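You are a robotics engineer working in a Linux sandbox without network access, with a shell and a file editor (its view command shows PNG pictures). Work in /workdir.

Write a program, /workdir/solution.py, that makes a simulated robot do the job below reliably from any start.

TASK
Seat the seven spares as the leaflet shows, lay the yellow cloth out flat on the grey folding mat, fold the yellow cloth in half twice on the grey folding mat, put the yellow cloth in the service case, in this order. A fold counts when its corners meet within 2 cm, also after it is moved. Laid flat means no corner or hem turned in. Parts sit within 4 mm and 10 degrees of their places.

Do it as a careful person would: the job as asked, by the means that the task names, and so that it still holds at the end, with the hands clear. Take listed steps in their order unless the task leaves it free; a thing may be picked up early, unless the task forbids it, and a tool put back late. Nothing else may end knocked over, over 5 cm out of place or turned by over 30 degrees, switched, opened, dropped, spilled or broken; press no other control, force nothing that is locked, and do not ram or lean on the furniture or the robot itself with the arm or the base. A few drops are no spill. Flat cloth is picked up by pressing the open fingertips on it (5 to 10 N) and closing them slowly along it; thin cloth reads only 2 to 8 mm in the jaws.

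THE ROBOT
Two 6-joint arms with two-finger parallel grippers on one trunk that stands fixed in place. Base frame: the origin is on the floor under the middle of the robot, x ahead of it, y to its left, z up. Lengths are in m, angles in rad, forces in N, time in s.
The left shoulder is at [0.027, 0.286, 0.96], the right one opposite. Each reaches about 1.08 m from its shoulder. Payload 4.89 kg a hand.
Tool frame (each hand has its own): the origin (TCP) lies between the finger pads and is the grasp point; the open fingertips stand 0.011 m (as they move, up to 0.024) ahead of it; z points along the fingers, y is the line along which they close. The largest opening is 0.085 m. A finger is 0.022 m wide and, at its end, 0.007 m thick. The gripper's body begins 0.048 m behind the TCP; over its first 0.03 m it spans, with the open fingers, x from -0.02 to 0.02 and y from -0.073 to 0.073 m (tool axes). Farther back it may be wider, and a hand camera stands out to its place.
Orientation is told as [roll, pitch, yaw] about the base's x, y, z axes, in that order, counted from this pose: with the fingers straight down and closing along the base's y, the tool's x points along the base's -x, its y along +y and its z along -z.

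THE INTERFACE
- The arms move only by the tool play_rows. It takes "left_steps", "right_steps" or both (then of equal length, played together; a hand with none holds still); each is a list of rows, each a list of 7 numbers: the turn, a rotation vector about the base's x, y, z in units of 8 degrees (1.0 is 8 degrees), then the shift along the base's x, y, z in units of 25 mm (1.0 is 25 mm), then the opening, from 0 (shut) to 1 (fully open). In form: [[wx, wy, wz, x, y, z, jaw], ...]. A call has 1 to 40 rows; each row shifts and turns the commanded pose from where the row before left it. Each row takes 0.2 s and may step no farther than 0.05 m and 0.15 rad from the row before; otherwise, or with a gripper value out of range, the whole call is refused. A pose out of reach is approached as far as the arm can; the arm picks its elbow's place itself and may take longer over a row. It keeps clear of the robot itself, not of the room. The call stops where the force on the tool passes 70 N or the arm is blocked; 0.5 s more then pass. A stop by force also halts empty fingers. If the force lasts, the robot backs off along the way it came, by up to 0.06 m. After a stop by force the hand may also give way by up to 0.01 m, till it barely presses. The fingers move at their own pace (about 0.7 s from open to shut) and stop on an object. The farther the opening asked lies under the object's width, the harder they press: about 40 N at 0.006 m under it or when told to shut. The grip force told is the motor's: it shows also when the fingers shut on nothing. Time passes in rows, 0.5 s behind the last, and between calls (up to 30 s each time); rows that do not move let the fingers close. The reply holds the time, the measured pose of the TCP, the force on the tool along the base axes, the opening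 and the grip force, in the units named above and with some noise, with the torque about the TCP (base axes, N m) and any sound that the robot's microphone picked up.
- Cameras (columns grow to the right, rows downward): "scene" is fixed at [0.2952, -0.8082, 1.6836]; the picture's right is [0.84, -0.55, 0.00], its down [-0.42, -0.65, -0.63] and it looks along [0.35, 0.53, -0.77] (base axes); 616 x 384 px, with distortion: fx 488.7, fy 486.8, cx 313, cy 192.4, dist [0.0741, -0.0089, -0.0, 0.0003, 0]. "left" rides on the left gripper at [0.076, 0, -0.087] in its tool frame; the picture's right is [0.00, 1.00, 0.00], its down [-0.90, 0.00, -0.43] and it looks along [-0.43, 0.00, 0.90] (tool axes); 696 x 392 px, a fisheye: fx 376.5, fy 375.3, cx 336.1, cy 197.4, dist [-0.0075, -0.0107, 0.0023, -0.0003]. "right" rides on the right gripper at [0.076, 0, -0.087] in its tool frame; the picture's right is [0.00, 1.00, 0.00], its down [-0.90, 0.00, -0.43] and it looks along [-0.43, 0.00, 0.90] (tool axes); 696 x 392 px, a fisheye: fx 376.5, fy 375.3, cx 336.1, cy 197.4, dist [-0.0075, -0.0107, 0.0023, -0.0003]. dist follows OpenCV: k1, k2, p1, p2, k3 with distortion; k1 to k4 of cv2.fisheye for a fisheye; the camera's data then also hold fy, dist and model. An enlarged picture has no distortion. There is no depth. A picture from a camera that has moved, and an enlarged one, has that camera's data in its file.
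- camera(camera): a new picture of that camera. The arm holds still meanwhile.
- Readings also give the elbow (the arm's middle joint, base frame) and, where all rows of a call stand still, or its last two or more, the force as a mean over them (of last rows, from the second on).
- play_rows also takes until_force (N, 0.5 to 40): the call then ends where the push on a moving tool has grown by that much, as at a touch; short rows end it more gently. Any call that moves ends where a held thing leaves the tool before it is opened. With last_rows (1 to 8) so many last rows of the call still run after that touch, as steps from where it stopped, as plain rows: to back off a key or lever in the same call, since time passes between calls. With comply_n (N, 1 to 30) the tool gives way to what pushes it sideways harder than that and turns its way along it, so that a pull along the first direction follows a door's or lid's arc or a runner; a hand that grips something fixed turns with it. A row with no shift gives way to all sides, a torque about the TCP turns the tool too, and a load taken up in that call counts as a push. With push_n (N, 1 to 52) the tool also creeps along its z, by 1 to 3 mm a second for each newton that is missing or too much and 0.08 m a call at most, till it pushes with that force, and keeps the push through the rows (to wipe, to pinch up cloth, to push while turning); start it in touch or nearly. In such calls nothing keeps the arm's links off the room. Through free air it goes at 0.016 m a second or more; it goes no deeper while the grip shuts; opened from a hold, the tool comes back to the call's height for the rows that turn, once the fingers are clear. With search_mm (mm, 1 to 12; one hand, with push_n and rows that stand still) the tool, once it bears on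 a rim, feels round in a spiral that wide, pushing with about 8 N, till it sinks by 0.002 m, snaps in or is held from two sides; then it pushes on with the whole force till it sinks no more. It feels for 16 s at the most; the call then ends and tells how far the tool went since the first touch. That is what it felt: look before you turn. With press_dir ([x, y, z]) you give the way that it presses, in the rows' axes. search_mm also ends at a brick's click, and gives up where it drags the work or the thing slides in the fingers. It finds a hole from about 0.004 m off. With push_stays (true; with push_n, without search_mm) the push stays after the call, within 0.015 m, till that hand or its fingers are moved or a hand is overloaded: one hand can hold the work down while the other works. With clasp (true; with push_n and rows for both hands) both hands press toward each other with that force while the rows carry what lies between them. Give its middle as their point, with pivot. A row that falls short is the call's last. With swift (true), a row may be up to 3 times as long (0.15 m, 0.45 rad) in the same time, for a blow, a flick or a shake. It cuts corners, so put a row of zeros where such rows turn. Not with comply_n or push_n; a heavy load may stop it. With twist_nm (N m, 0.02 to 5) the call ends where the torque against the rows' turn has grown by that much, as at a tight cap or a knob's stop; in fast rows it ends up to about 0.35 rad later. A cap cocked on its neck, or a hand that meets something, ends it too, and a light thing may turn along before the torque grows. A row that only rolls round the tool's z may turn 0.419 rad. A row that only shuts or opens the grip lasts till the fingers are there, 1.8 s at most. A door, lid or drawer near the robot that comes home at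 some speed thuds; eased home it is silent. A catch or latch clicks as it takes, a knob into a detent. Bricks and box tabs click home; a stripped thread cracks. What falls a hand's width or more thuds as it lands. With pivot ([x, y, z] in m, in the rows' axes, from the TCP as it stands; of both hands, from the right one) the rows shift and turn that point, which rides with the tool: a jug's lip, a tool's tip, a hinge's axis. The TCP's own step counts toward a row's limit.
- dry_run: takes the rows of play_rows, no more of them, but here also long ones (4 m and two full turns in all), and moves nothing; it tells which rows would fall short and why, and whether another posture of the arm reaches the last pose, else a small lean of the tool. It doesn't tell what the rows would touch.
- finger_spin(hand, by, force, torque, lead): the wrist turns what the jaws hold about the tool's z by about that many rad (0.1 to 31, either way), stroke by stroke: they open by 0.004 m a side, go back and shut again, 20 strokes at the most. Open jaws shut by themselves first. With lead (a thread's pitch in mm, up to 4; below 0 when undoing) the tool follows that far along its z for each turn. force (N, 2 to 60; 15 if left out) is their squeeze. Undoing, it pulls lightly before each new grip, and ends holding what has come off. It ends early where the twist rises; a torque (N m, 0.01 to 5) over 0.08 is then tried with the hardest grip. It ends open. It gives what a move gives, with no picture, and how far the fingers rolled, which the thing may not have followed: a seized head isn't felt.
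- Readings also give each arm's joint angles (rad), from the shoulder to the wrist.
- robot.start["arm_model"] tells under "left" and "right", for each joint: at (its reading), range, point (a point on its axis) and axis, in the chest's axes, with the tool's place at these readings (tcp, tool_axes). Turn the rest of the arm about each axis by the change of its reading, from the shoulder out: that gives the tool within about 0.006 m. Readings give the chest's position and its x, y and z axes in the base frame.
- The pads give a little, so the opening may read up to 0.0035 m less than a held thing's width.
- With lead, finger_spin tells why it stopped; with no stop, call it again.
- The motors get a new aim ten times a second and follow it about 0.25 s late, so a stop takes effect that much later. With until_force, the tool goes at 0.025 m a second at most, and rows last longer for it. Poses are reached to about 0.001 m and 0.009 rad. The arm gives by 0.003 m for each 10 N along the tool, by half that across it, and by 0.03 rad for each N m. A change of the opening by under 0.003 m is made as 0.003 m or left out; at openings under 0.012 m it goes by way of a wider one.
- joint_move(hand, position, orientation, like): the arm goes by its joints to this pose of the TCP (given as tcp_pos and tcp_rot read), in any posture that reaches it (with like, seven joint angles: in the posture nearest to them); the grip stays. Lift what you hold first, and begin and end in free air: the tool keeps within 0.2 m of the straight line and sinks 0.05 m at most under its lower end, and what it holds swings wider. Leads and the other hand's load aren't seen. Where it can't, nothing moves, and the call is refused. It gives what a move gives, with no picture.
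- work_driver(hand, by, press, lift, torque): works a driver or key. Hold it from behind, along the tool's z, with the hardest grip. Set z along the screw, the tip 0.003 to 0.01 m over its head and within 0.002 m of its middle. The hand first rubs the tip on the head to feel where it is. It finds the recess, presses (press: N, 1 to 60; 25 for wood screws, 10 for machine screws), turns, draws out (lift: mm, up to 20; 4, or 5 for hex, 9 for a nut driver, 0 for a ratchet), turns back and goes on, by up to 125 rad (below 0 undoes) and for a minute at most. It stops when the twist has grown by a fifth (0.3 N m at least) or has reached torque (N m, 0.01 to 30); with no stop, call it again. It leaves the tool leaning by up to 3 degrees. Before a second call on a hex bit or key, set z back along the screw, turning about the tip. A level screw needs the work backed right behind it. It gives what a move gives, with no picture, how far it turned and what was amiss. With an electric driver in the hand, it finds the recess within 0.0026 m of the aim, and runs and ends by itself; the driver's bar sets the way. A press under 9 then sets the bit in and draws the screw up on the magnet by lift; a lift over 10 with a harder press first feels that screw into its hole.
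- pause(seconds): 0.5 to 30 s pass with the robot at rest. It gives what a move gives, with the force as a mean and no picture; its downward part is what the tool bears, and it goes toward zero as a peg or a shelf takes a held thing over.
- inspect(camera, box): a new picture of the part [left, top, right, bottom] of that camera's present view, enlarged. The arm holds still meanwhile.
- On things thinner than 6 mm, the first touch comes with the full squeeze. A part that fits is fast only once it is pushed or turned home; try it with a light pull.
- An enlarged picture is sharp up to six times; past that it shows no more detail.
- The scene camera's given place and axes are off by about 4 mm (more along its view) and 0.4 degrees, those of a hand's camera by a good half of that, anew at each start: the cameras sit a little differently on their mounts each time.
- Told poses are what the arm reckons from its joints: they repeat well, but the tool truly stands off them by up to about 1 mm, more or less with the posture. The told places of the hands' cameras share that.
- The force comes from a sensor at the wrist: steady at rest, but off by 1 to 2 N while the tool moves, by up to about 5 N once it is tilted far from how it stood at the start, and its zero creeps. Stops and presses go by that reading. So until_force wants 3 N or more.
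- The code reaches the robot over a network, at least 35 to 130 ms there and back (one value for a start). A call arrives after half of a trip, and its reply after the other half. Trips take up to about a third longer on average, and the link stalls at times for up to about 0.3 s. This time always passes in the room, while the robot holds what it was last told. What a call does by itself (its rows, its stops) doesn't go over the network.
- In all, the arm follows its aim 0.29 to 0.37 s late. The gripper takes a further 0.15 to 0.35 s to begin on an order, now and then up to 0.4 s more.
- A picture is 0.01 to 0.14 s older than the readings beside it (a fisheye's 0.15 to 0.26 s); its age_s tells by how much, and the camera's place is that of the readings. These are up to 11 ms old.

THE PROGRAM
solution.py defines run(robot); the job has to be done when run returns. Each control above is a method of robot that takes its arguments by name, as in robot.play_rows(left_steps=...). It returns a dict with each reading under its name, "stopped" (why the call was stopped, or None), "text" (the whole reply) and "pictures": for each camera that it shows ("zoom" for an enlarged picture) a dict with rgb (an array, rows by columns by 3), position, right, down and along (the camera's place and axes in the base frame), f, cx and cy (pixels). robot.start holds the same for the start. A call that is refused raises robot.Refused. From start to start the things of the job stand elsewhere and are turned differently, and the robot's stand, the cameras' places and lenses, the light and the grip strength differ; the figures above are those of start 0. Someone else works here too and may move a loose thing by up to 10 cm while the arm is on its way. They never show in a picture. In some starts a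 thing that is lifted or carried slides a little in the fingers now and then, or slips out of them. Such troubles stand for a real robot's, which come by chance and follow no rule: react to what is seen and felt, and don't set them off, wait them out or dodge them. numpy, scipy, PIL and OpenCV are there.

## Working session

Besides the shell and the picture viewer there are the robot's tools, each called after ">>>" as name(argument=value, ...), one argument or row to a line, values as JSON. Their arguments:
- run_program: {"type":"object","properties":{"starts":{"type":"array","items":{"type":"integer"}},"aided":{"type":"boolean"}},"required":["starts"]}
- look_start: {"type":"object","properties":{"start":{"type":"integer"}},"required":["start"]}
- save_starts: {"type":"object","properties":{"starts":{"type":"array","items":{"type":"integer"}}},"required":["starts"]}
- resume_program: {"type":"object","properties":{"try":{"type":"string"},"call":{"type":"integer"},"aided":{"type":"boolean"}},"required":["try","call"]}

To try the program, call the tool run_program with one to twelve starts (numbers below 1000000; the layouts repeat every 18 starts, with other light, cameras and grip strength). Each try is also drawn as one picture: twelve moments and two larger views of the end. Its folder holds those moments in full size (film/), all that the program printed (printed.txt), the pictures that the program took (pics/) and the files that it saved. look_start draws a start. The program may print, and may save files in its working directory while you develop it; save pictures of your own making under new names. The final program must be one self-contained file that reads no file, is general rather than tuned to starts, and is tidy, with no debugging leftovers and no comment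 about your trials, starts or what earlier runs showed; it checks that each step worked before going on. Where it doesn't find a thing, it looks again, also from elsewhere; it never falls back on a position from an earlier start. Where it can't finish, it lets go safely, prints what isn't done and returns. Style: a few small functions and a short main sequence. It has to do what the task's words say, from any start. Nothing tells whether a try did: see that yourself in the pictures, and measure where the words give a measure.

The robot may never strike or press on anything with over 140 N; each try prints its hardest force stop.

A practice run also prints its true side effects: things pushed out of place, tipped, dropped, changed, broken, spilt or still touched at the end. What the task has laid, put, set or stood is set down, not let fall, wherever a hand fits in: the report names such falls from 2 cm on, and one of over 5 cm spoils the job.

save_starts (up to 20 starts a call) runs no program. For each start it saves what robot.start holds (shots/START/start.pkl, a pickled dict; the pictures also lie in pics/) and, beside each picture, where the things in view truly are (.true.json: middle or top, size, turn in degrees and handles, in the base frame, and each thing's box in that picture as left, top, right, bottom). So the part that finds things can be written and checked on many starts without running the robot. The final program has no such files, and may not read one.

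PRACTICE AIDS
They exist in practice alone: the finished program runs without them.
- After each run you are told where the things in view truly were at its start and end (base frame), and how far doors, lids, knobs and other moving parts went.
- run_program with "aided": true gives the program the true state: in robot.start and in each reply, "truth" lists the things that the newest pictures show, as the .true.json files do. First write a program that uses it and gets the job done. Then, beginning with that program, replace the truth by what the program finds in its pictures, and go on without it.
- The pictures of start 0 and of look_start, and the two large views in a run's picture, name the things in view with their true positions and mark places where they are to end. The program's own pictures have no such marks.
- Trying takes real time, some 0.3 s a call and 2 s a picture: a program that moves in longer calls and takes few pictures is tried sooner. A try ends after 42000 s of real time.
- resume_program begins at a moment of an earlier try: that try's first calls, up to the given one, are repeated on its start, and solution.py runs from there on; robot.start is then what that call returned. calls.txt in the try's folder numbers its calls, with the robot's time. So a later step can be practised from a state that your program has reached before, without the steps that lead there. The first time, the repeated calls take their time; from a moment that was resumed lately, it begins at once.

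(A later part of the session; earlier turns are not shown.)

```bash
cd /workdir; cat src/d_see.py; cat src/a_base.py
```

```text
# ---------------------------------------------------------------- seeing the cloth

CLOTH, CLOTH_TOP = 0.273, MAT_TOP + 0.002
SIDE = {'left': 1, 'right': -1}
Tip = namedtuple('Tip', 'at out flaw index', defaults=(0, 0))
Cloth = namedtuple('Cloth', 'outline area tips pic')


def cross(a, b):
    return a[..., 0] * b[..., 1] - a[..., 1] * b[..., 0]


def fit_line(points):
    """A point on the best line, its direction from the first point to the last, and the largest miss."""
    middle = points.mean(0)
    way = np.linalg.svd(points - middle, full_matrices=False)[2][0]
    return middle, way * np.sign(way @ (points[-1] - points[0])), abs(cross(points - middle, way)).max()


def meet(a, b):
    return a[0] + a[1] * cross(b[0] - a[0], b[1]) / (cross(a[1], b[1]) + 1e-9)


def tips_of(outline):
    """The outline's sharp turns; the flaw tells how unlike a true corner each one looks."""
    before, after = outline - np.roll(outline, 12, 0), np.roll(outline, -12, 0) - outline
    turn = np.arctan2(cross(before, after), (before * after).sum(1))
    tips = []
    for i in np.flatnonzero((turn > 0.6) & (turn == maximum_filter1d(turn, 25, mode='wrap'))):
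        a, b = (fit_line(outline.take(i + way * np.arange(4, 24), 0, mode='wrap')) for way in (-1, 1))
        angle = np.degrees(np.arccos(np.clip(a[1] @ b[1], -1, 1)))
        flaw = max(0, (angle - 98) / 10, (75 - angle) / 40) + norm(meet(a, b) - outline[i]) / 0.004 + max(a[2], b[2]) / 0.003
        tips.append(Tip(outline[i], -unit(a[1] + b[1]), min(flaw, 9), i))
    return tips


def trace(pic, mid, half, scene, px=0.0006):
    """The largest yellow patch near mid, with its outline anticlockwise in 1 mm steps; None if there is none."""
    places = grid(mid, half, px)
    mask = (paint(blur(sample(pic, places, CLOTH_TOP), 1), 'yellow') > 0.5) & ~off_limits(places, scene)
    _, patches = cv2.connectedComponents(cv2.morphologyEx(np.uint8(mask), cv2.MORPH_CLOSE, np.ones((5, 5))))
    sizes = np.bincount(patches[mask], minlength=1)
    if sizes.max() * px ** 2 < 0.005:
        return None
    border = cv2.findContours(np.uint8(patches == sizes.argmax()), cv2.RETR_EXTERNAL, cv2.CHAIN_APPROX_NONE)[0][0][:, 0]
    points = gaussian_filter1d(places[border[:, 1], border[:, 0]], 1, axis=0, mode='wrap')
    area = cross(points, np.roll(points, -1, 0)).sum() / 2
    points = points[::int(np.sign(area))]
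    way = np.r_[0, norm(np.diff(points, axis=0)).cumsum()]
    outline = np.c_[tuple(np.interp(np.arange(0, way[-1], 0.001), way, part) for part in points.T)]
    return Cloth(outline, abs(area) / CLOTH ** 2, tips_of(outline), pic)


def stand_by(arms, hand, scene):
    """Take an empty hand out of the other's way."""
    spot = np.r_[np.maximum(scene.mat[:2] + [-0.15, SIDE[hand] * 0.38], [0.42, -1]), TABLE + 0.26]
    for detour in [], [dict(by=[0, 0, 0.06]), dict(by=[0, SIDE[hand] * 0.15, 0])]:
        if norm(arms.pos(hand) - spot) > 0.02:
            arms.go(hand, arms.rise(hand, 0.2), *detour, dict(p=spot, yaw=0))


def see_cloth(arms, scene, at, hand, views=3, radius=0.24):
    """The cloth from above, in further views centred on it if need be; None if it is not near at."""
    for _ in range(views):
        arms.jaw[hand] = OPEN
        cloth = trace(arms.view(hand, np.r_[at[:2], CLOTH_TOP], radius, 0.16 + radius, back=0.33 * radius), at, radius + 0.04, scene)
        if cloth is None:
            return None
        middle = (cloth.outline.min(0) + cloth.outline.max(0)) / 2
        pixels = project(cloth.pic, np.c_[cloth.outline, np.full(len(cloth.outline), CLOTH_TOP)])
        if pixels.min() > 8 and (pixels < np.subtract(cloth.pic['rgb'].shape[1::-1], 8)).all() and norm(middle - at[:2]) < 0.09:
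            break
        at = middle
    draw(arms, cloth, middle, hand)  #D
    return cloth


def find_cloth(arms, scene, at):
    """The cloth near at or anywhere else on the table."""
    places = [at, *placed([[0, 0.28], [0, 0], [0.15, 0.3], [0, -0.3], [0, -0.6], [0, 0.55]], scene.mat)]
    for place in places:
        hand = 'left' if place[1] > scene.mat[1] - 0.2 else 'right'
        stand_by(arms, HANDS[hand == 'left'], scene)
        cloth = see_cloth(arms, scene, place, hand)
        if cloth:
            return cloth
    raise Unfinished('the cloth was not found')


def corners_of(cloth):
    """Where the cloth's four sides would meet: near right, far right, far left, near left."""
    centre, _, turn = cv2.minAreaRect(np.float32(cloth.outline))
    sides = []
    for way in wrap(turn, 90) + np.array([180, -90, 0, 90]):
        out, across = local(cloth.outline, np.r_[centre, way]).T
        on_side = np.flatnonzero((out > 0) & (abs(across) < 0.7 * abs(across).max()))
        sides.append(fit_line(cloth.outline[on_side]))
    return np.array([meet(a, b) for a, b in zip(sides, sides[1:] + sides[:1])])


def hem_at(a, b, part):
    """A place on the side from corner a to the next corner b."""
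    return Tip(a + part * (b - a), turned(unit(b - a), -90))


def seams(cloth, margin=0.006, px=0.0006):
    """Places well inside the outline where an edge that lies on top shows as a line."""
    places = grid(cloth.outline.mean(0), 0.18, px)
    inside = cv2.fillPoly(np.zeros(places.shape[:2], np.uint8), [np.int32((cloth.outline - places[0, 0])[:, ::-1] / px)], 1)
    depth = cv2.distanceTransform(inside, cv2.DIST_L2, 3) * px
    shade, core = np.log(np.nan_to_num(sample(cloth.pic, places, CLOTH_TOP)[..., :2].mean(-1)) + 10), np.float32(depth > 0.003)
    shade, lines = core * (shade - blur(core * shade, 8) / (blur(core, 8) + 1e-6)), 0
    for turn in range(0, 180, 15):
        u, v = np.moveaxis(turned(np.dstack(np.mgrid[-20:21, -20:21]), turn), -1, 0)
        bell = np.exp(-(u / 10) ** 2 - (v / 1.7) ** 2)
        step, ridge = v * bell, (v ** 2 - np.average(v ** 2, weights=bell)) * bell
        lines = np.maximum(lines, np.hypot(*[cv2.filter2D(shade, -1, kernel / abs(kernel).sum()) for kernel in (step, ridge)]))
    return places[(depth > margin) & (lines > max(0.012, 3.5 * np.median(lines[depth > margin])))]


def flaws(cloth, limit, marks=()):
    """The corners and hems that are turned in, by the outline and marks inside it; each flaw tells how far in it reaches."""
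    corners, points = corners_of(cloth), np.vstack([cloth.outline, *marks])
    outs = turned(unit(np.roll(corners, -1, 0) - corners), -90)
    depths = ((corners - points[:, None]) * outs).sum(-1)
    size = depths.min(1) * (1 + (np.arange(len(points)) < len(cloth.outline))) * (depths.min(1) < 0.06)
    found = []
    while size.max() > limit:
        k = size.argmax()
        sides = depths[k] < depths[k].min() + 0.025
        found.append(Tip(points[k] + depths[k, sides] @ outs[sides], unit(outs[sides].sum(0)), size[k] * np.sqrt(sides.sum())))
        size[norm(points - points[k]) < 0.05] = 0
    log('   flaws', [(t.at.round(3).tolist(), round(heading(t.out)), round(t.flaw * 1000)) for t in found], 'sides', sides_of(corners).round(4), 'diag', norm(corners[:2] - corners[2:]).round(3))  #D
    return found


def sides_of(corners):
    return norm(corners - np.roll(corners, -1, 0))


def clean_corners(cloth, slack=0.011):
    """Whether the outline comes to one sharp tip at each of the four corners."""
    return all(any(tip.flaw < 3 and norm(tip.at - corner) < slack for tip in cloth.tips) for corner in corners_of(cloth))


def raised_tip(views, out):
    """The tip that stands out farthest that way in two views of the cloth; its flaw is its height, from the parallax."""
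    seen = np.array([view.outline[view.outline @ out > (view.outline @ out).max() - 0.0012].mean(0) for view in views])
    eyes = np.array([view.pic['position'] for view in views])
    slopes = (seen - eyes[:, :2]) / (eyes[:, 2:] - CLOTH_TOP)
    height = (seen[0] - seen[1]) @ unit(slopes[0] - slopes[1]) / norm(slopes[0] - slopes[1])
    return Tip(seen[0] - height * slopes[0], out, height)


def corner_tips(arms, scene, cloth):
    """The tips of the open cloth's corners, each with its height."""
    middle = cloth.outline.mean(0)
    other = trace(arms.view('left', np.r_[middle, CLOTH_TOP], 0.24, 0.36, -90, back=0.1), middle, 0.28, scene)
    if other: pickle.dump((small(cloth.pic), small(other.pic), arms.thing('yellow cloth')), open('st_%03d.pkl' % arms.n, 'wb'))  #D
    tips = [raised_tip((cloth, other), out) for out in unit(corners_of(cloth) - middle)] if other else []
    for C in [np.array(t['own_corners']) for t in arms.thing('yellow cloth')]: log('   heights', [(round(t.flaw * 1000), round((C[norm(C[:, :2] - t.at).argmin(), 2] - 0.743) * 1000), round(norm(C[:, :2] - t.at).min() * 1000)) for t in tips])  #D
    return tips


def edge_near(arms, hand, tip, lowest=False):
    """The edge of the cloth's top layer at a tip, or of whichever stands out farthest, from close by; None if there is none."""
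    pic, pose = arms.look(hand, np.r_[tip.at, CLOTH_TOP], 0.04), np.r_[tip.at, heading(tip.out)]
    steps = np.dstack(np.mgrid[-0.03:0.02:0.0004, -0.013:0.013:0.0004])
    image = np.nan_to_num(blur(sample(pic, placed(steps, pose), CLOTH_TOP), 1))
    yellow = paint(image, 'yellow') > 0.5
    yellow &= lowest | (image[..., 0] > 0.45 * np.percentile(yellow * image[..., 0], 97))
    covered = yellow.sum(1) > 3
    ends = [end for end in np.flatnonzero(covered[:-1] & ~covered[1:]) if covered[max(0, end - 9):end].sum() == 9]
    log('   edge', hand, (steps[ends, 0, 0] * 1000).round(1))  #D
    if not ends:
        return None
    last = slice(ends[0] - 9, ends[0])
    edge = (steps[ends[-1], 0, 0], 0) if lowest else (steps[ends[0], 0, 0], steps[last][yellow[last]][:, 1].mean())
    return tip._replace(at=placed(edge, pose))


def draw(arms, cloth, mid, tag):  #D
    im = np.nan_to_num(sample(cloth.pic, grid(mid, 0.21, 0.0006), CLOTH_TOP)).clip(0, 255).astype(np.uint8)[..., ::-1].copy()  #D
    cr = lambda p: tuple(int(v) for v in ((np.asarray(p)[:2] - mid[:2]) / 0.0006 + 350)[::-1])  #D
    for t in cloth.tips: cv2.circle(im, cr(t.at), 9, (255, 0, 0), 2); cv2.putText(im, '%.1f' % t.flaw, cr(t.at + 0.02 * t.out - [-0.005, 0.015]), 0, 1, (255, 255, 255), 3)  #D
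    tr = (arms.thing('yellow cloth') or [None])[0]  #D
    for c in tr['own_corners'] if tr else []: cv2.circle(im, cr(c), 7, (0, 0, 255), -1); cv2.putText(im, '%d' % round((c[2] - 0.743) * 1000), cr(np.add(c, [0.008, 0.005, 0])), 0, 0.9, (0, 0, 255), 2)  #D
    cv2.imwrite('sv_%03d_%s.jpg' % (arms.n, tag), im); pickle.dump((small(cloth.pic), tr, mid), open('sv_%03d_%s.pkl' % (arms.n, tag), 'wb'))  #D
    log('   cloth', arms.n, tag, 'area %.2f' % cloth.area, tr and tr['lies_open'], tr and tr['own_corners'])  #D
"""Pack the service case: seat the seven spares, then flatten the cloth, fold it twice and stow it."""
from collections import namedtuple
from itertools import chain, permutations
from types import SimpleNamespace

import cv2
import numpy as np
from scipy.ndimage import gaussian_filter1d, maximum_filter1d
from scipy.optimize import least_squares
from scipy.spatial.transform import Rotation
import pickle, time  #D
T0 = time.time()  #D
np.set_printoptions(precision=4, suppress=True, linewidth=200)  #D
def small(p): return dict(p, rgb=p['rgb'].round().clip(0, 255).astype(np.uint8))  #D
def log(*a):  #D
    with open('log.txt', 'a') as f: print(*a, file=f)  #D

HANDS = ('left', 'right')
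ARM_ROOT = {'left': np.array([0.06, 0.42, 0.96]), 'right': np.array([0.06, -0.42, 0.96])}
OPEN = 0.085
TABLE = 0.74


class Unfinished(Exception):
    """A step of the job could not be done."""


# ---------------------------------------------------------------- geometry

def wrap(angle, period=360):
    return (angle + period / 2) % period - period / 2


def heading(v):
    return np.degrees(np.arctan2(v[1], v[0]))


def along(degrees):
    return np.array([np.cos(np.radians(degrees)), np.sin(np.radians(degrees))])


def norm(v):
    return np.linalg.norm(v, axis=-1)


def unit(v):
    return np.asarray(v, float) / (norm(v)[..., None] + 1e-12)


def turned(points, degrees):
    c, s = along(degrees)
    return np.asarray(points, float) @ np.array([[c, s], [-s, c]])


def placed(points, pose):
    """Points given in the frame of a thing at pose (x, y, turn), in the base frame."""
    return pose[:2] + turned(points, pose[2])


def local(points, pose):
    """The reverse of placed."""
    return turned(np.asarray(points)[..., :2] - pose[:2], -pose[2])


def axes(yaw, pitch=0, roll=0):
    """Tool axes; pitch swings the fingers forward and roll to the left, as seen at that yaw."""
    return Rotation.from_euler('yxz', [-pitch, roll, yaw], degrees=True).as_matrix() @ np.diag([-1, 1, -1])


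def tip_ahead(opening):
    return np.interp(opening, [0, 0.02, 0.04, 0.06, OPEN], [0.0245, 0.024, 0.022, 0.0185, 0.011])


def reaches(hand, point, yaw, pitch=0, roll=0):
    """Whether the upper arm and forearm can span the way to the wrist in this pose."""
    fingers = axes(yaw, pitch, roll)[:, 2]
    wrist = point - 0.2421 * fingers - ARM_ROOT[hand]
    offset = np.degrees(np.arcsin(min(1, 0.134 / norm(wrist[:2]))))
    ahead = np.r_[along(heading(wrist) + (offset if hand == 'left' else -offset)), 0]
    link = unit(np.cross(fingers, [-ahead[1], ahead[0], 0]))
    span = wrist - 0.1 * link * np.sign(link @ ahead)
    return np.hypot(span @ ahead, span[2]) < 0.797


def lean(hand, point, yaw, level=False):
    """The least (pitch, roll) that brings a point within reach; level keeps both fingertips equally high."""
    way = along(heading(point - ARM_ROOT[hand]) - yaw)
    if level:
        way = np.array([np.sign(way[0]), 0])
    return way * next((tilt for tilt in range(50) if reaches(hand, point, yaw, *way * tilt)), 50)


# ---------------------------------------------------------------- the robot

class Arms:
    """Moves and looks. A goal holds any of: p (place), by (shift), yaw, tilt (pitch, roll), w (opening)."""

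    def __init__(self, robot):
        self.robot, self.reading = robot, robot.start
        if 'left_tcp_pos' not in self.reading: self.reading = robot.pause(seconds=0.5)  #D
        self.jaw = {hand: OPEN for hand in HANDS}
        self.jaw = {h: min(OPEN, self.width(h)) if self.width(h) > 0.012 else 0. for h in HANDS}  #D
        self.lens = {hand: robot.camera(camera=hand)['pictures'][hand] for hand in HANDS}
        self.mount, self.tint = dict.fromkeys(HANDS, np.zeros(6)), dict.fromkeys(HANDS, 1)
        self.n = 2; self.truth = None  #D

    def pos(self, hand):
        return np.array(self.reading[hand + '_tcp_pos'])

    def angles(self, hand):
        pitch, roll, yaw = Rotation.from_euler('xyz', self.reading[hand + '_tcp_rot']).as_euler('yxz', degrees=True)
        middle = -35 if hand == 'left' else 35
        return np.array([middle + wrap(yaw - middle), -pitch, roll])

    def width(self, hand):
        return self.reading[hand + '_width']

    def say(s, tag, *hs):  #D
        for h in hs: log('%3d %4.0fs(%4.0f) %-8s %-5s p=%s a=%s w=%.4f F=%s g=%.0f T=%s' % (s.n, s.reading['clock'], time.time() - T0, tag, h, s.pos(h), s.angles(h).round(), s.width(h), np.array(s.reading[h + '_ft_force']), s.reading[h + '_finger_force'], np.array(s.reading[h + '_wrist_torque'])))  #D
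    def thing(s, name):  #D
        return [t for t in s.truth or [] if name in t['name']]  #D
    def rows(self, legs, step):
        """Rows for the legs, each a dict of goals by hand, and where they end."""
        now = {hand: np.r_[self.pos(hand), self.angles(hand), self.jaw[hand]]
               for hand in HANDS if any(hand in leg for leg in legs)}
        rows = {hand: [] for hand in now}
        for leg in legs:
            then = {}
            for hand, old in now.items():
                goal = leg.get(hand, {})
                point = goal.get('p', old[:3]) + np.array(goal.get('by', (0, 0, 0)))
                yaw = goal.get('yaw', old[3])
                tilt = goal.get('tilt', lean(hand, point, yaw) if 'p' in goal else old[4:6])
                then[hand] = np.r_[point, yaw, tilt, goal.get('w', old[6])]
            count = leg.get('n') or int(max(max(norm((then[h] - now[h])[:3]) / leg.get('step', step),
                                                norm((then[h] - now[h])[3:6]) / 7.5) for h in now)) + 1
            for hand in now:
                path = np.linspace(now[hand], then[hand], count + 1)
                for a, b in zip(path, path[1:]):
                    turn = Rotation.from_matrix(axes(*b[3:6]) @ axes(*a[3:6]).T).as_rotvec(degrees=True)
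                    opening = b[6] if 'n' in leg else then[hand][6]
                    rows[hand].append(np.r_[turn / 8, (b - a)[:3] / 0.025, np.clip(opening / OPEN, 0, 1)].tolist())
            now = then
        return rows, now

    def move(self, *legs, step=0.045, **options):
        """Play the legs; tells whether every hand got to its goal."""
        rows, end = self.rows(legs, step)
        for first in range(0, len(next(iter(rows.values()))), 40):
            steps = {hand + '_steps': rows[hand][first:first + 40] for hand in rows}
            self.reading = self.robot.play_rows(**steps, **options)
            self.n += 1  #D
            if self.reading['stopped']:
                if 'as much as was asked' not in self.reading['stopped']: log('  STOPPED', self.n, self.reading['stopped'])  #D
                break
        self.jaw.update({hand: end[hand][6] for hand in end})
        for h in end:  #D
            if norm(end[h][:3] - self.pos(h)) > 0.008 and not options: log('  SHORT', self.n, h, end[h], self.pos(h), self.angles(h), [l for l in self.reading['text'].split('\n') if not l.startswith(('left_', 'right_', 'chest', 'clock'))])  #D
        if 'sound' in self.reading['text'] or 'hear' in self.reading['text']: log('  SOUND', self.n, [l for l in self.reading['text'].split('\n') if 'sound' in l or 'hear' in l])  #D
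        return not self.reading['stopped'] and all(norm(end[hand][:3] - self.pos(hand)) < 0.006 for hand in end)

    def can(self, *legs):
        """Whether the arms could play the legs."""
        rows, _ = self.rows(legs, 0.2)
        self.n += 1  #D
        return 'fall short' not in self.robot.dry_run(**{hand + '_steps': rows[hand] for hand in rows})['text']

    def go(self, hand, *goals, **options):
        return self.move(*[{hand: goal} for goal in goals], **options)

    def rise(self, hand, height):
        """The goal straight over a hand, at least height above the table, with its tilt kept if the arm reaches that."""
        here = self.pos(hand)
        above = np.maximum(here, [*here[:2], TABLE + height])
        return dict(by=above - here) if reaches(hand, above, *self.angles(hand)) else dict(p=above)

    def park(self, hand):
        """Lift a hand and draw it back to its own side."""
        self.go(hand, self.rise(hand, 0.2), dict(p=[0.38, 0.58 if hand == 'left' else -0.58, TABLE + 0.42], yaw=0))

    def look(self, hand, at=None, radius=None):
        """A still picture from a hand: its whole view, or enlarged round a point."""
        self.reading = self.robot.pause(seconds=0.5)
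        if at is None:
            reply = self.robot.camera(camera=hand)
            self.n += 2; self.truth = reply.get('truth')  #D
            return trued(reply['pictures'][hand], self.mount[hand], self.tint[hand])
        frame = axes(*self.angles(hand))
        right, down, ahead = np.array([[0, 1, 0], [-0.9, 0, -0.43], [-0.43, 0, 0.9]]) @ frame.T
        view = dict(self.lens[hand], position=self.pos(hand) + frame @ [0.076, 0, -0.087],
                    right=right, down=down, along=ahead)
        rim = project(view, [np.add(at, [*radius * along(a), 0]) for a in range(0, 360, 30)])
        low = np.clip(rim.min(0), 0, [636, 332])
        high = np.clip(rim.max(0), low + 60, [696, 392])
        reply = self.robot.inspect(camera=hand, box=[int(v) for v in (*low, *high)])
        self.n += 2; self.truth = reply.get('truth')  #D
        return trued(reply['pictures']['zoom'], self.mount[hand], self.tint[hand])

    def view(self, hand, at, radius, height, yaw=0, pitch=0, back=0.03):
        """Bring a hand as nearly over a point as it reaches, height above the table, and look at the point."""
        point = np.r_[at[:2] - along(yaw) * (back + height * np.tan(np.radians(pitch))), TABLE + height]
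        while not reaches(hand, point, yaw, *lean(hand, point, yaw).clip(-10, 10) + [pitch, 0]):
            point[:2] -= 0.005 * unit(point[:2] - ARM_ROOT[hand][:2])
        tilt = (pitch, 0) if reaches(hand, point, yaw, pitch) else lean(hand, point, yaw).clip(-10, 10) + [pitch, 0]
        rise = [self.rise(hand, min(height, 0.16))] if self.pos(hand)[2] < TABLE + min(height, 0.14) - 0.005 else []
        self.go(hand, *rise, dict(p=point, yaw=yaw, tilt=tilt))
        return self.look(hand, at, radius)
```

```bash
cd /workdir; cat dev/trails.py; echo ------; cat dev/hung.py; echo ------; cat src/m_s1.py; echo ------; cat src/x_v.py; echo -----; cat src/m_cloth.py; echo ----; cat src/x_dev.py; nproc; ls runs | tail -30
```

```text
import glob,re,pickle,numpy as np,os,sys
from collections import Counter
norm=lambda v:np.linalg.norm(v,axis=-1)
R=[]
for f in sorted(glob.glob('runs/*/log.txt')):
    if not int(sys.argv[1])<=int(f[5:8])<=int(sys.argv[2]): continue
    L=[l for l in open(f).read().split('\n')]
    for i,l in enumerate(L):
        m=re.search(r' trailed +(\w+) +p=\[(.*?)\] a=\[(.*?)\] w=(\S+)',l)
        if not m: continue
        p=np.array(m[2].split(),float); w=float(m[4])
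        nxt=[]
        for x in L[i+1:]:
            if ' trailed ' in x: break
            nxt.append(x)
        cl=[re.match(r'   cloth (\d+) (\w+) area (\S+) (\S+) (\[.*\])',x) for x in nxt]; cl=[c for c in cl if c]
        if not cl or p[2]>0.8: continue
        C=np.array(eval(cl[0][5])); d=norm(C[:,:2]-p[:2]); k=d.argmin(); d=np.roll(d,-k)
        nb=[x for x in nxt if x.startswith('   neighbour')]
        res=None; cost=None; dn=None
        if nb:
            cost=float(nb[0].split()[-1]); at=np.array(eval(re.search(r'at=array\((.*?)\)',nb[0])[1])); dd=np.roll(norm(C[:,:2]-at),-k); dn=(int(dd.argmin()),round(dd.min()*1000))
            j=nxt.index(nb[0]); seq=[x for x in nxt[j:] if ' laid ' in x or x.startswith('   cloth')]
            if seq and ' laid ' in seq[0]: res=[float(x.split()[4]) for x in seq if x.startswith('   cloth')][:4]
        R.append((f[5:-8],cl[0][1],m[1][0],w,(d*1000).round().astype(int).tolist(),cost and round(cost,1),dn,res))
pickle.dump(R,open('/tmp/R.pkl','wb'))
def cls(r):
    return ('lost' if r[3]<0.0009 else 'not corner' if r[4][0]>35 else 'corner, opposite far' if r[4][2]>320 else 'corner, opposite short', 'none' if r[5] is None else 'awkward' if r[5]>=4 else 'missed' if r[7] is None else 'open' if max(r[7]+[0])>0.85 else 'poor')
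for k,v in sorted(Counter(map(cls,R)).items()): print(k,v)
if len(sys.argv)>3:
    for r in R: print(*r)
------
import glob,re,sys
for f in sorted(glob.glob('runs/%s_*/log.txt'%sys.argv[1]),key=lambda f:open(f).readline()):
    L=open(f).read().split('\n'); print(f[5:-8],L[0]); s=''
    for l in L:
        if l.startswith('HUNG'):
            m=re.match(r'HUNG (\w+) (\d+) (\[.*?\]) w (\S+)',l); s+=' %s %-22s %2d'%(m[2] if m[1]=='before' else m[1][0],m[3],float(m[4])*1e4)
            if m[1]=='trailed': print(s); s=''
        elif 'STOPPED' in l or 'SHORT' in l or 'Error' in l: print('    ',l[:150])
------


def hung(arms, hand, tag, pic=False):
    C, _ = truth_cloth(arms); d = norm(C - arms.pos(hand)); d = np.roll(d, -d.argmin())
    log('HUNG', tag, arms.n, (d * 1000).round().astype(int).tolist(), 'w %.4f' % arms.width(hand), arms.pos(hand))
    if pic: sideview(arms, arms.pos(hand) - [0, 0, 0.2], tag, 0.17)


def run(robot):
    arms = Arms(robot)
    try:
        vars(P).update(vars(variant()))
        arms.move({hand: dict(by=[0, 0, TABLE + 0.46 - arms.pos(hand)[2]]) for hand in HANDS})
        arms.park('right')
        mat, brink = find_mat(arms)
        scene = SimpleNamespace(mat=mat, brink=brink, case=mat + [-0.018, -0.293, 0], leaflet=mat + [0.27, -0.3, 0], loose=[], filled=7)
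        at, last, failed = placed([0, 0.28], mat), [], []
        while arms.reading['clock'] < 250:
            cloth = find_cloth(arms, scene, at); at = placed([-0.03, 0.15], mat)
            grips = best_corner(cloth, scene, last, failed)
            if not grips or 'right' in grips: break
            if not pinch(arms, grips):
                failed += [grips['left'][0].at]; release(arms); continue
            hand = 'left'
            to = lambda y, z, x=-0.03: dict(p=[mat[0] + x, mat[1] + y, TABLE + z], yaw=0)
            here = arms.pos(hand)
            arms.go(hand, dict(p=[*(here[:2] + to(0, 0, -0.08)['p'][:2]) / 2, TABLE + 0.36]), to(0, 0.44, -0.08), step=0.04)
            hung(arms, hand, 'before', True)
            a = np.array(P.a)
            arms.move(*[each([hand], 1, by=k * a) for k in P.pat * P.n], swift=True)
            hung(arms, hand, 'shaken', True)
            arms.go(hand, to(-0.17, 0.43), step=0.04)
            if has_cloth(arms, hand):
                arms.go(hand, to(-0.05, 0.36), to(0.22, 0.08), to(0.28, 0.035), step=0.035)
            hung(arms, hand, 'trailed')
            last, failed = [arms.pos(hand)[:2]], []
            release(arms)
    except Unfinished as e:
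        print('not done:', e); log('not done', e)
    except Exception:
        import traceback; log(traceback.format_exc()); print('BUG')
------


def variant():
    import fcntl
    with open('/workdir/queue.txt', 'r+') as f:
        fcntl.flock(f, fcntl.LOCK_EX); lines = f.read().split('\n'); f.seek(0); f.truncate(); f.write('\n'.join(lines[1:]))
    log('VARIANT', lines[0])
    return SimpleNamespace(**eval('dict(%s)' % lines[0]))


def report(arms, scene, at, tag):
    cloth = find_cloth(arms, scene, at)
    flaws(cloth, 0.012); truth_gaps(arms)
    log(tag, arms.n, round(arms.reading['clock']))
    return cloth


def report_case(arms, scene, tag='STOW'):
    cloth = see_cloth(arms, scene, placed([-0.059, 0], scene.case), 'right', 3, 0.14)
    if cloth: flaws(cloth, 0.012); log('   in case', local(cloth.outline, scene.case).min(0) + [0.059, 0], local(cloth.outline, scene.case).max(0) + [0.059, 0]); truth_gaps(arms)
    log(tag, arms.n, round(arms.reading['clock']))
    sideview(arms, np.r_[placed([-0.059, 0], scene.case), 0.75], 'case', 0.1)
    return cloth
-----


def run(robot):
    arms = Arms(robot)
    try:
        vars(P).update(vars(variant())); CAP[0] = 580
        scene = survey(arms); scene.filled = 7
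        pickle.dump((scene.mat, scene.leaflet, scene.case, arms.mount), open('scene.pkl', 'wb'))
        pack_cloth(arms, scene)
    except Unfinished as e:
        print('not done:', e); log('not done', e)
    except Exception:
        import traceback; log(traceback.format_exc()); print('BUG')
----


def truth_cloth(arms, hand='left'):
    r = arms.robot.camera(camera='scene'); arms.n += 1; arms.truth = r.get('truth')
    t = arms.thing('yellow cloth')[0]
    return np.array(t['own_corners']), t['lies_open']


def square(C):
    m = C.mean(0)
    return {k: C[np.argmax((C - m)[:, :2] @ v)] for k, v in dict(nl=(-1, 1), nr=(-1, -1), fl=(1, 1), fr=(1, -1)).items()}


def snap(arms, hand, at, r, tag):
    pic = arms.look(hand, at, r)
    cv2.imwrite('sv_%03d_%s.jpg' % (arms.n, tag), pic['rgb'][::-1, ::-1, ::-1].clip(0, 255).astype(np.uint8))
    t = arms.thing('yellow cloth')
    if t: log('   snap', arms.n, tag, t[0]['lies_open'], t[0]['own_corners'])


def observe(arms, hand, at, yaw, dist=0.16, height=0.09, pitch=40):
    arms.go(hand, dict(p=[*(at[:2] - along(yaw) * dist), TABLE + height + 0.08], yaw=yaw, tilt=(pitch, 0), w=OPEN), dict(by=[0, 0, -0.08]))


def topview(arms, mat, tag, side=True):
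    arms.move({'right': dict(p=[mat[0] - 0.15, mat[1] - 0.36, 1.0], yaw=0), 'left': dict(w=OPEN, by=[0, 0, 0.1])})
    pic = arms.view('left', np.r_[mat[:2], MAT_TOP], 0.23, 0.36, 0, back=0.06)
    im = np.nan_to_num(sample(pic, grid(mat, 0.2, 0.0005), 0.744)).astype(np.uint8)[..., ::-1].copy()
    t = arms.thing('yellow cloth')[0]; C = np.array(t['own_corners'])
    for j, c in enumerate(C):
        q = ((c[:2] - mat[:2]) / 0.0005 + 400)[::-1].astype(int); cv2.circle(im, tuple(q), 4, (0, 0, 255), -1); cv2.putText(im, '%d' % round((c[2] - 0.743) * 1000), tuple(q + [6, -6]), 0, 0.8, (255, 0, 0), 2)
    cv2.imwrite('sv_%03d_%s.jpg' % (arms.n, tag), im)
    pickle.dump((pic, t, mat), open('sv_%03d_%s.pkl' % (arms.n, tag), 'wb'))
    log('   top', arms.n, tag, t['lies_open'], C.tolist(), 'sides', norm(C - np.roll(C, 1, 0)).round(3), 'diag', norm(C - np.roll(C, 2, 0))[:2].round(3))
    if side: sideview(arms, np.r_[C.mean(0)[:2], 0.75], tag)
    return C


def sideview(arms, p, tag, r=0.17):
    sc = arms.lens.get('scene')
    if sc is None: sc = arms.lens['scene'] = arms.robot.camera(camera='scene')['pictures']['scene']; arms.n += 1
    uv = project(sc, p); s = r / norm(p - sc['position']) * sc['f']
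    b = np.clip([uv[0] - s * 1.2, uv[1] - s * 1.2, uv[0] + s * 1.2, uv[1] + s * 1.2], 0, [616, 384, 616, 384])
    r = arms.robot.inspect(camera='scene', box=[int(v) for v in b]); arms.n += 1; arms.truth = r.get('truth')
    cv2.imwrite('sv_%03d_%s_s.jpg' % (arms.n, tag), r['pictures']['zoom']['rgb'][..., ::-1])
    log('   side', arms.n, tag, [t['own_corners'] for t in arms.thing('yellow cloth')])
MAT_TOP = TABLE + 0.002


def resumed(robot, state):
    arms = Arms(robot)
    mat, leaflet, case, mount = state
    arms.mount = {h: np.array(m) for h, m in mount.items()}
    return arms, SimpleNamespace(mat=np.array(mat), brink=mat[0] - 0.218, leaflet=np.array(leaflet), case=np.array(case), loose=[], filled=7)
2
152_start161
152_start17
152_start179
152_start20
152_start215
152_start26
152_start32
152_start53
152_start71
152_start89
153_start180
153_start181
153_start182
153_start183
153_start184
153_start185
153_start189
153_start206
153_start211
153_start212
153_start214
153_start233
154_start0
154_start13
154_start16
154_start2
154_start4
154_start5
154_start8
154_start9
```

```bash
cd /workdir; python3 dev/hung.py 154; python3 dev/trails.py 147 152 v | tail -120
```

```text
154_start0 VARIANT a=(0,0,0.12),pat=[1,0,-1,0],n=3
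 39 [24, 171, 318, 263]    25 s [24, 175, 317, 263]    25 t [24, 145, 287, 242]    25
 60 [17, 267, 372, 265]    17 s [17, 267, 373, 266]    17 t [17, 241, 336, 208]    17
 80 [7, 270, 375, 257]     17 s [6, 271, 376, 257]     17 t [6, 252, 342, 202]     17
 100 [17, 272, 373, 259]    20 s [18, 273, 377, 257]    20 t [17, 241, 339, 215]    20
 120 [15, 264, 374, 270]    20 s [16, 263, 374, 271]    20 t [15, 242, 339, 241]    20
 140 [12, 256, 368, 253]    20 s [13, 255, 370, 253]    20 t [12, 220, 309, 235]    20
 161 [13, 258, 346, 240]    25 s [13, 258, 346, 239]    25 t [13, 234, 314, 186]    25
 182 [23, 218, 341, 246]    31 s [23, 217, 338, 247]    31 t [23, 170, 288, 230]    31
154_start4 VARIANT a=(0,0,0.12),pat=[1,0,-1,0],n=3
 38 [20, 239, 367, 250]    25 s [20, 243, 366, 249]    25 t [20, 236, 315, 206]    25
 60 [6, 252, 369, 271]     25 s [6, 250, 369, 271]     25 t [7, 187, 295, 244]     25
 81 [118, 289, 308, 136]   25 s [116, 289, 307, 140]   25 t [43, 263, 279, 116]    25
 102 [39, 217, 337, 257]    28 s [39, 217, 338, 259]    28 t [34, 163, 261, 241]    28
 123 [65, 272, 328, 179]    25 s [63, 272, 328, 178]    25 t [57, 241, 261, 151]    28
 143 [54, 205, 321, 256]    25 s [54, 204, 320, 257]    25 t [39, 182, 260, 214]    25
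 163 [37, 210, 337, 265]    28 s [37, 209, 338, 266]    28 t [38, 172, 262, 211]    28
154_start9 VARIANT a=(0,0,0.14),pat=[1,-1],n=5
 42 [8, 272, 386, 268]     19 s [8, 272, 386, 268]     19 t [8, 238, 354, 184]     19
 64 [19, 263, 382, 268]    19 s [18, 263, 385, 261]    19 t [18, 227, 341, 190]    19
 85 [34, 231, 370, 282]    19 s [35, 232, 370, 281]    19 t [37, 204, 254, 250]    19
 106 [34, 239, 86, 81]      34 s [33, 239, 88, 82]      34 t [35, 179, 139, 50]     34
 127 [95, 171, 272, 235]    30 s [95, 171, 273, 234]    30 t [85, 145, 197, 198]    34
154_start13 VARIANT a=(0,0,0.14),pat=[1,-1],n=5
 38 [27, 250, 364, 254]    25 s [28, 248, 365, 247]    25 t [27, 244, 302, 228]    25
 60 [24, 226, 359, 260]    25 s [25, 227, 360, 255]    25 t [24, 213, 294, 204]    25
 81 [1, 220, 330, 244]     25 s [2, 215, 331, 250]     25 t [1, 168, 259, 238]     25
 102 [25, 155, 321, 266]    32 s [25, 149, 321, 266]    32 t [25, 138, 274, 225]    32
 122 [19, 200, 327, 255]    25 s [20, 199, 326, 257]    25 t [19, 155, 255, 194]    25
 142 [36, 264, 313, 176]    15 s [35, 263, 314, 179]    15 t [36, 164, 252, 129]    15
154_start16 VARIANT a=(0,0.12,0),pat=[1,0,-1,0],n=3
 39 [26, 138, 326, 262]    25 s [25, 140, 317, 258]    25 t [25, 123, 280, 239]    25
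 60 [34, 266, 327, 251]    25 s [32, 269, 367, 254]    25 t [34, 234, 318, 189]    25
 81 [19, 236, 370, 269]    28 s [19, 237, 367, 266]    28 t [19, 195, 305, 216]    28
 102 [36, 255, 347, 232]    31 s [36, 248, 340, 227]    31 t [33, 219, 212, 152]    31
 122 [83, 184, 303, 143]    28 s [81, 181, 302, 139]    28 t [66, 119, 272, 74]     28
 143 [17, 261, 381, 277]    17 s [18, 260, 381, 279]    17 t [17, 202, 341, 254]    17
 163 [19, 265, 379, 240]    20 s [18, 259, 375, 242]    20 t [19, 231, 338, 232]    20
154_start2 VARIANT a=(0,0.12,0),pat=[1,0,-1,0],n=3
 38 [20, 246, 367, 249]    23 s [20, 248, 368, 262]    23 t [20, 215, 328, 177]    23
 59 [23, 247, 363, 251]    23 s [24, 241, 364, 252]    23 t [25, 220, 295, 231]    23
 79 [28, 263, 323, 190]    23 s [29, 268, 323, 194]    23 t [29, 187, 293, 134]    23
 99 [30, 250, 360, 218]    20 s [31, 249, 357, 220]    20 t [31, 232, 314, 217]    20
 119 [24, 245, 328, 241]    27 s [24, 244, 323, 249]    27 t [24, 163, 281, 163]    27
 139 [18, 254, 334, 209]    17 s [18, 253, 343, 207]    17 t [25, 235, 268, 191]    17
 160 [48, 250, 340, 192]    27 s [48, 241, 336, 186]    27 t [48, 209, 288, 137]    27
154_start8 VARIANT a=(0,0.14,0),pat=[1,-1],n=5
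 38 [52, 199, 337, 259]    28 s [52, 194, 339, 262]    28 t [52, 131, 290, 214]    28
 60 [4, 261, 383, 265]     20 s [4, 259, 384, 269]     20 t [2, 215, 336, 230]     20
 80 [17, 258, 380, 258]    20 s [17, 265, 381, 267]    20 t [17, 237, 305, 244]    20
 101 [25, 230, 368, 269]    23 s [25, 236, 366, 267]    23 t [26, 150, 325, 222]    23
 122 [19, 262, 376, 251]    20 s [18, 257, 376, 248]    20 t [19, 184, 327, 209]    20
 143 [27, 232, 355, 259]    28 s [27, 223, 357, 258]    28 t [26, 166, 307, 234]    28
154_start5 VARIANT a=(0,0.14,0),pat=[1,-1],n=5
 38 [18, 251, 368, 255]    36 s [18, 247, 373, 257]    36 t [18, 230, 298, 231]    36
 59 [27, 233, 352, 258]    23 s [27, 224, 354, 257]    23 t [28, 206, 301, 211]    23
 79 [17, 227, 337, 254]    23 s [16, 231, 343, 247]    23 t [17, 143, 273, 177]    23
 100 [29, 207, 338, 270]    23 s [29, 207, 340, 273]    23 t [29, 188, 277, 242]    23
 121 [82, 153, 284, 277]    23 s [86, 148, 286, 280]    23 t [62, 113, 253, 234]    23
 142 [42, 206, 322, 262]    23 s [40, 199, 322, 258]    23 t [31, 182, 270, 234]    23
 162 [14, 199, 325, 260]    23 s [14, 196, 326, 258]    23 t [14, 183, 259, 242]    23
147_start168 264 l 0.0024 [89, 260, 265, 109] None None None
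147_start168 285 l 0.0024 [6, 205, 329, 231] 0.0 (3, 95) [0.57, 0.98, 1.02, 1.02]
147_start170 297 l 0.0024 [43, 183, 304, 164] 0.0 (2, 62) [0.36]
147_start170 330 l 0.0024 [47, 170, 262, 244] None None None
147_start170 364 l 0.0032 [43, 227, 256, 172] None None None
147_start170 384 l 0.0024 [36, 231, 294, 125] None None None
147_start170 405 l 0.0024 [6, 210, 324, 214] 0.0 (3, 67) [0.71, 0.85, 0.89, 0.91]
147_start170 536 l 0.002 [14, 253, 306, 68] 0.0 (1, 12) [0.73, 0.99, 0.99, 0.99]
147_start172 264 l 0.0028 [5, 235, 326, 174] 0.0 (1, 3) [1.0, 1.02, 1.03, 1.03]
147_start173 265 l 0.0015 [90, 109, 272, 266] None None None
147_start173 285 l 0.0034 [36, 220, 277, 138] None None None
147_start173 305 l 0.0023 [2, 187, 320, 242] 0.0 (3, 2) [0.78, 0.64, 1.0, 1.0]
147_start174 293 l 0.0025 [1, 236, 304, 196] 0.0 (1, 53) [0.87, 1.02, 1.02, 1.02]
147_start175 351 l 0.0023 [1, 242, 277, 214] 6.0 (1, 1) None
147_start176 260 l 0.0019 [104, 120, 279, 271] None None None
147_start176 281 l 0.0032 [58, 253, 265, 123] None None None
147_start176 302 l 0.0027 [3, 217, 315, 218] 0.0 (3, 87) [0.66, 0.85, 0.89, 0.87]
147_start176 496 l 0.0019 [2, 251, 264, 221] None None None
147_start176 519 l 0.0019 [1, 40, 243, 228] None None None
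147_start176 539 l 0.0032 [23, 199, 295, 146] None None None
147_start176 560 l 0.0027 [5, 219, 257, 185] None None None
147_start176 637 l 0.0019 [0, 222, 348, 216] 0.0 (3, 35) [0.89, 1.01, 1.03, 1.01]
147_start179 265 l 0.0028 [3, 124, 285, 253] None None None
147_start179 286 l 0.0028 [2, 238, 236, 13] None None None
147_start179 306 l 0.0035 [1, 34, 160, 239] None None None
147_start179 326 l 0.0024 [12, 231, 281, 182] None None None
147_start179 648 l 0.0024 [71, 109, 274, 261] None None None
147_start179 671 l 0.0024 [5, 224, 225, 5] None None None
147_start179 691 l 0.0032 [1, 220, 250, 148] None None None
147_start179 714 l 0.0021 [51, 233, 228, 84] None None None
147_start179 734 l 0.0021 [12, 253, 223, 197] None None None
147_start179 754 l 0.0024 [2, 204, 281, 249] None None None
147_start179 775 l 0.0035 [75, 87, 89, 245] None None None
147_start179 795 l 0.0021 [15, 220, 281, 257] None None None
151_start107 70 l 0.0024 [2, 105, 294, 239] None None None
151_start107 90 l 0.0019 [16, 211, 287, 228] None None None
151_start107 111 l 0.0024 [10, 228, 215, 193] None None None
151_start107 131 l 0.0024 [60, 233, 263, 159] None None None
151_start107 152 l 0.0032 [38, 131, 302, 177] 0.0 (2, 94) [0.51]
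151_start107 182 l 0.0019 [2, 229, 333, 231] 0.0 (1, 77) [0.83, 0.83, 1.0, 0.97]
151_start125 69 l 0.0029 [95, 108, 292, 252] None None None
151_start125 89 l 0.0019 [2, 242, 338, 221] 0.0 (3, 61) [0.8, 1.0, 1.0, 1.0]
151_start125 253 l 0.0024 [103, 241, 247, 107] None None None
151_start125 274 l 0.0024 [13, 147, 275, 227] None None None
151_start125 294 l 0.0024 [1, 220, 298, 240] 0.0 (1, 65) [0.62, 0.98, 0.99]
151_start143 69 l 0.0029 [4, 109, 299, 241] None None None
151_start143 89 l 0.0017 [4, 245, 328, 212] 0.0 (3, 2) [0.96, 1.0, 1.01, 1.01]
151_start161 69 l 0.0029 [3, 101, 275, 250] None None None
151_start161 89 l 0.0016 [6, 232, 312, 186] 0.0 (1, 4) [0.87, 0.91, 1.0, 0.99]
151_start17 69 l 0.0032 [6, 102, 310, 238] 0.0 (3, 9) [0.6, 1.01, 1.01, 1.01]
151_start17 295 l 0.0032 [75, 102, 266, 274] None None None
151_start17 315 l 0.0028 [1, 235, 208, 8] None None None
151_start179 69 l 0.0024 [2, 112, 300, 233] None None None
151_start179 89 l 0.0018 [15, 175, 346, 212] 0.0 (3, 1) [0.85, 0.87, 1.02, 1.02]
151_start179 265 l 0.0024 [57, 261, 270, 65] None None None
151_start179 285 l 0.0024 [1, 234, 227, 4] None None None
151_start179 306 l 0.0024 [42, 108, 295, 215] None None None
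151_start179 326 l 0.0024 [3, 212, 272, 245] None None None
151_start179 346 l 0.0066 [7, 201, 300, 224] None None None
151_start197 69 l 0.002 [96, 100, 293, 263] None None None
151_start197 89 l 0.0016 [1, 235, 292, 250] None None None
151_start197 110 l 0.0023 [33, 222, 270, 157] None None None
151_start197 131 l 0.0023 [75, 232, 243, 131] None None None
151_start197 151 l 0.0023 [16, 16, 259, 210] None None None
151_start197 171 l 0.0023 [1, 216, 336, 219] 0.0 (3, 89) [0.75, 0.97, 1.01, 1.01]
151_start215 70 l 0.0029 [2, 128, 301, 252] 0.0 (3, 17) [0.7, 1.02, 1.02, 1.02]
151_start35 70 l 0.0023 [2, 98, 277, 240] None None None
151_start35 90 l 0.0023 [9, 210, 249, 227] None None None
151_start35 111 l 0.0027 [31, 223, 277, 183] None None None
151_start35 131 l 0.0023 [4, 181, 326, 224] 0.0 (3, 4) [0.74, 1.0, 0.99, 0.94]
151_start53 69 l 0.0024 [1, 85, 305, 242] 0.0 (3, 1) [0.73, 1.0, 0.99, 1.0]
151_start53 222 l 0.0027 [100, 103, 252, 265] None None None
151_start53 242 l 0.0016 [1, 236, 285, 260] None None None
151_start53 262 l 0.0035 [54, 226, 285, 158] None None None
151_start53 283 l 0.0032 [27, 245, 256, 101] None None None
151_start53 303 l 0.0024 [16, 237, 265, 220] None None None
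151_start53 340 l 0.0027 [70, 139, 258, 216] None None None
151_start71 69 l 0.0027 [3, 113, 295, 230] None None None
151_start71 89 l 0.0015 [1, 238, 326, 234] 0.0 (1, 12) [0.78, 0.84, 1.01, 1.01]
151_start89 70 l 0.0024 [2, 91, 283, 243] None None None
151_start89 90 l 0.0015 [16, 205, 288, 242] 0.0 (3, 4) [0.75, 0.89, 0.92, 0.91]
152_start125 69 l 0.0024 [92, 97, 296, 262] None None None
152_start125 89 l 0.0019 [1, 233, 341, 230] 0.0 (1, 20) [0.48]
152_start125 123 l 0.0032 [1, 194, 29, 161] None None None
152_start125 150 l 0.0019 [5, 141, 195, 167] None None None
152_start143 69 l 0.0023 [2, 106, 274, 235] None None None
152_start143 89 l 0.0032 [15, 202, 305, 204] 0.0 (1, 45) [0.68, 0.64, 0.62, 0.63]
152_start143 176 l 0.0023 [1, 219, 302, 239] 0.0 (3, 4) [0.72, 1.0, 0.98, 0.98]
152_start161 69 l 0.0032 [4, 56, 281, 245] None None None
152_start161 89 l 0.0016 [18, 179, 321, 215] 0.0 (1, 70) [0.6, 0.45]
152_start161 139 l 0.0026 [37, 172, 312, 147] 0.0 (1, 69) [0.57, 0.57, 0.57, 0.56]
152_start17 70 l 0.0024 [3, 77, 292, 244] None None None
152_start17 90 l 0.002 [8, 230, 322, 254] 0.0 (3, 2) [0.32]
152_start17 122 l 0.002 [2, 182, 337, 208] 0.0 (1, 97) [0.62, 0.85, 0.89, 0.85]
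152_start179 69 l 0.0028 [9, 90, 303, 244] 0.0 (3, 4) [0.48]
152_start179 102 l 0.0024 [1, 186, 349, 191] 0.0 (3, 54) [0.88, 0.97, 0.98, 0.97]
152_start20 69 l 0.0019 [2, 246, 309, 191] 0.0 (1, 3) [1.01, 1.02, 1.02, 1.02]
152_start215 69 l 0.0029 [2, 105, 271, 248] None None None
152_start215 92 l 0.0035 [1, 241, 227, 13] None None None
152_start215 113 l 0.0024 [29, 197, 284, 223] None None None
152_start215 133 l 0.002 [1, 239, 291, 229] None None None
152_start215 156 l 0.0024 [48, 133, 307, 233] 0.0 (3, 17) [0.81, 0.78, 0.88, 0.88]
152_start215 292 l 0.002 [1, 186, 348, 161] 0.0 (1, 84) [0.73]
152_start26 69 l 0.0036 [41, 184, 306, 195] 0.0 (3, 56) [0.5]
152_start26 105 r 0.0017 [19, 232, 308, 205] None None None
152_start26 117 l 0.0017 [7, 243, 339, 224] 0.0 (3, 62) [0.56, 0.94, 1.01, 1.0]
152_start32 103 l 0.0028 [45, 120, 308, 207] 0.0 (3, 51) [0.32]
152_start32 137 l 0.0015 [4, 243, 352, 227] 0.0 (3, 2) [0.79, 0.77, 1.0, 1.0]
152_start53 69 l 0.0024 [2, 118, 287, 240] None None None
152_start53 89 l 0.0016 [44, 188, 286, 250] None None None
152_start53 109 l 0.0027 [79, 135, 259, 238] None None None
152_start53 129 l 0.0019 [3, 218, 330, 240] 0.0 (3, 17) [0.95, 1.02, 1.02, 1.02]
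152_start71 69 l 0.0027 [2, 107, 281, 240] None None None
152_start71 89 l 0.0025 [14, 210, 309, 221] 0.0 (3, 47) [0.35]
152_start71 122 l 0.002 [22, 207, 262, 203] None None None
152_start71 142 l 0.0027 [3, 72, 271, 213] None None None
152_start71 162 l 0.002 [2, 198, 305, 177] 0.0 (1, 96) [0.57, 0.64, 0.99, 1.01]
152_start89 69 l 0.0024 [75, 297, 249, 95] None None None
152_start89 89 l 0.0015 [0, 245, 348, 232] 0.0 (3, 2) [0.84, 0.89, 0.72, 0.85]
152_start89 176 l 0.0024 [2, 230, 321, 188] 0.0 (1, 13) [0.91, 1.02, 1.02, 1.02]
```

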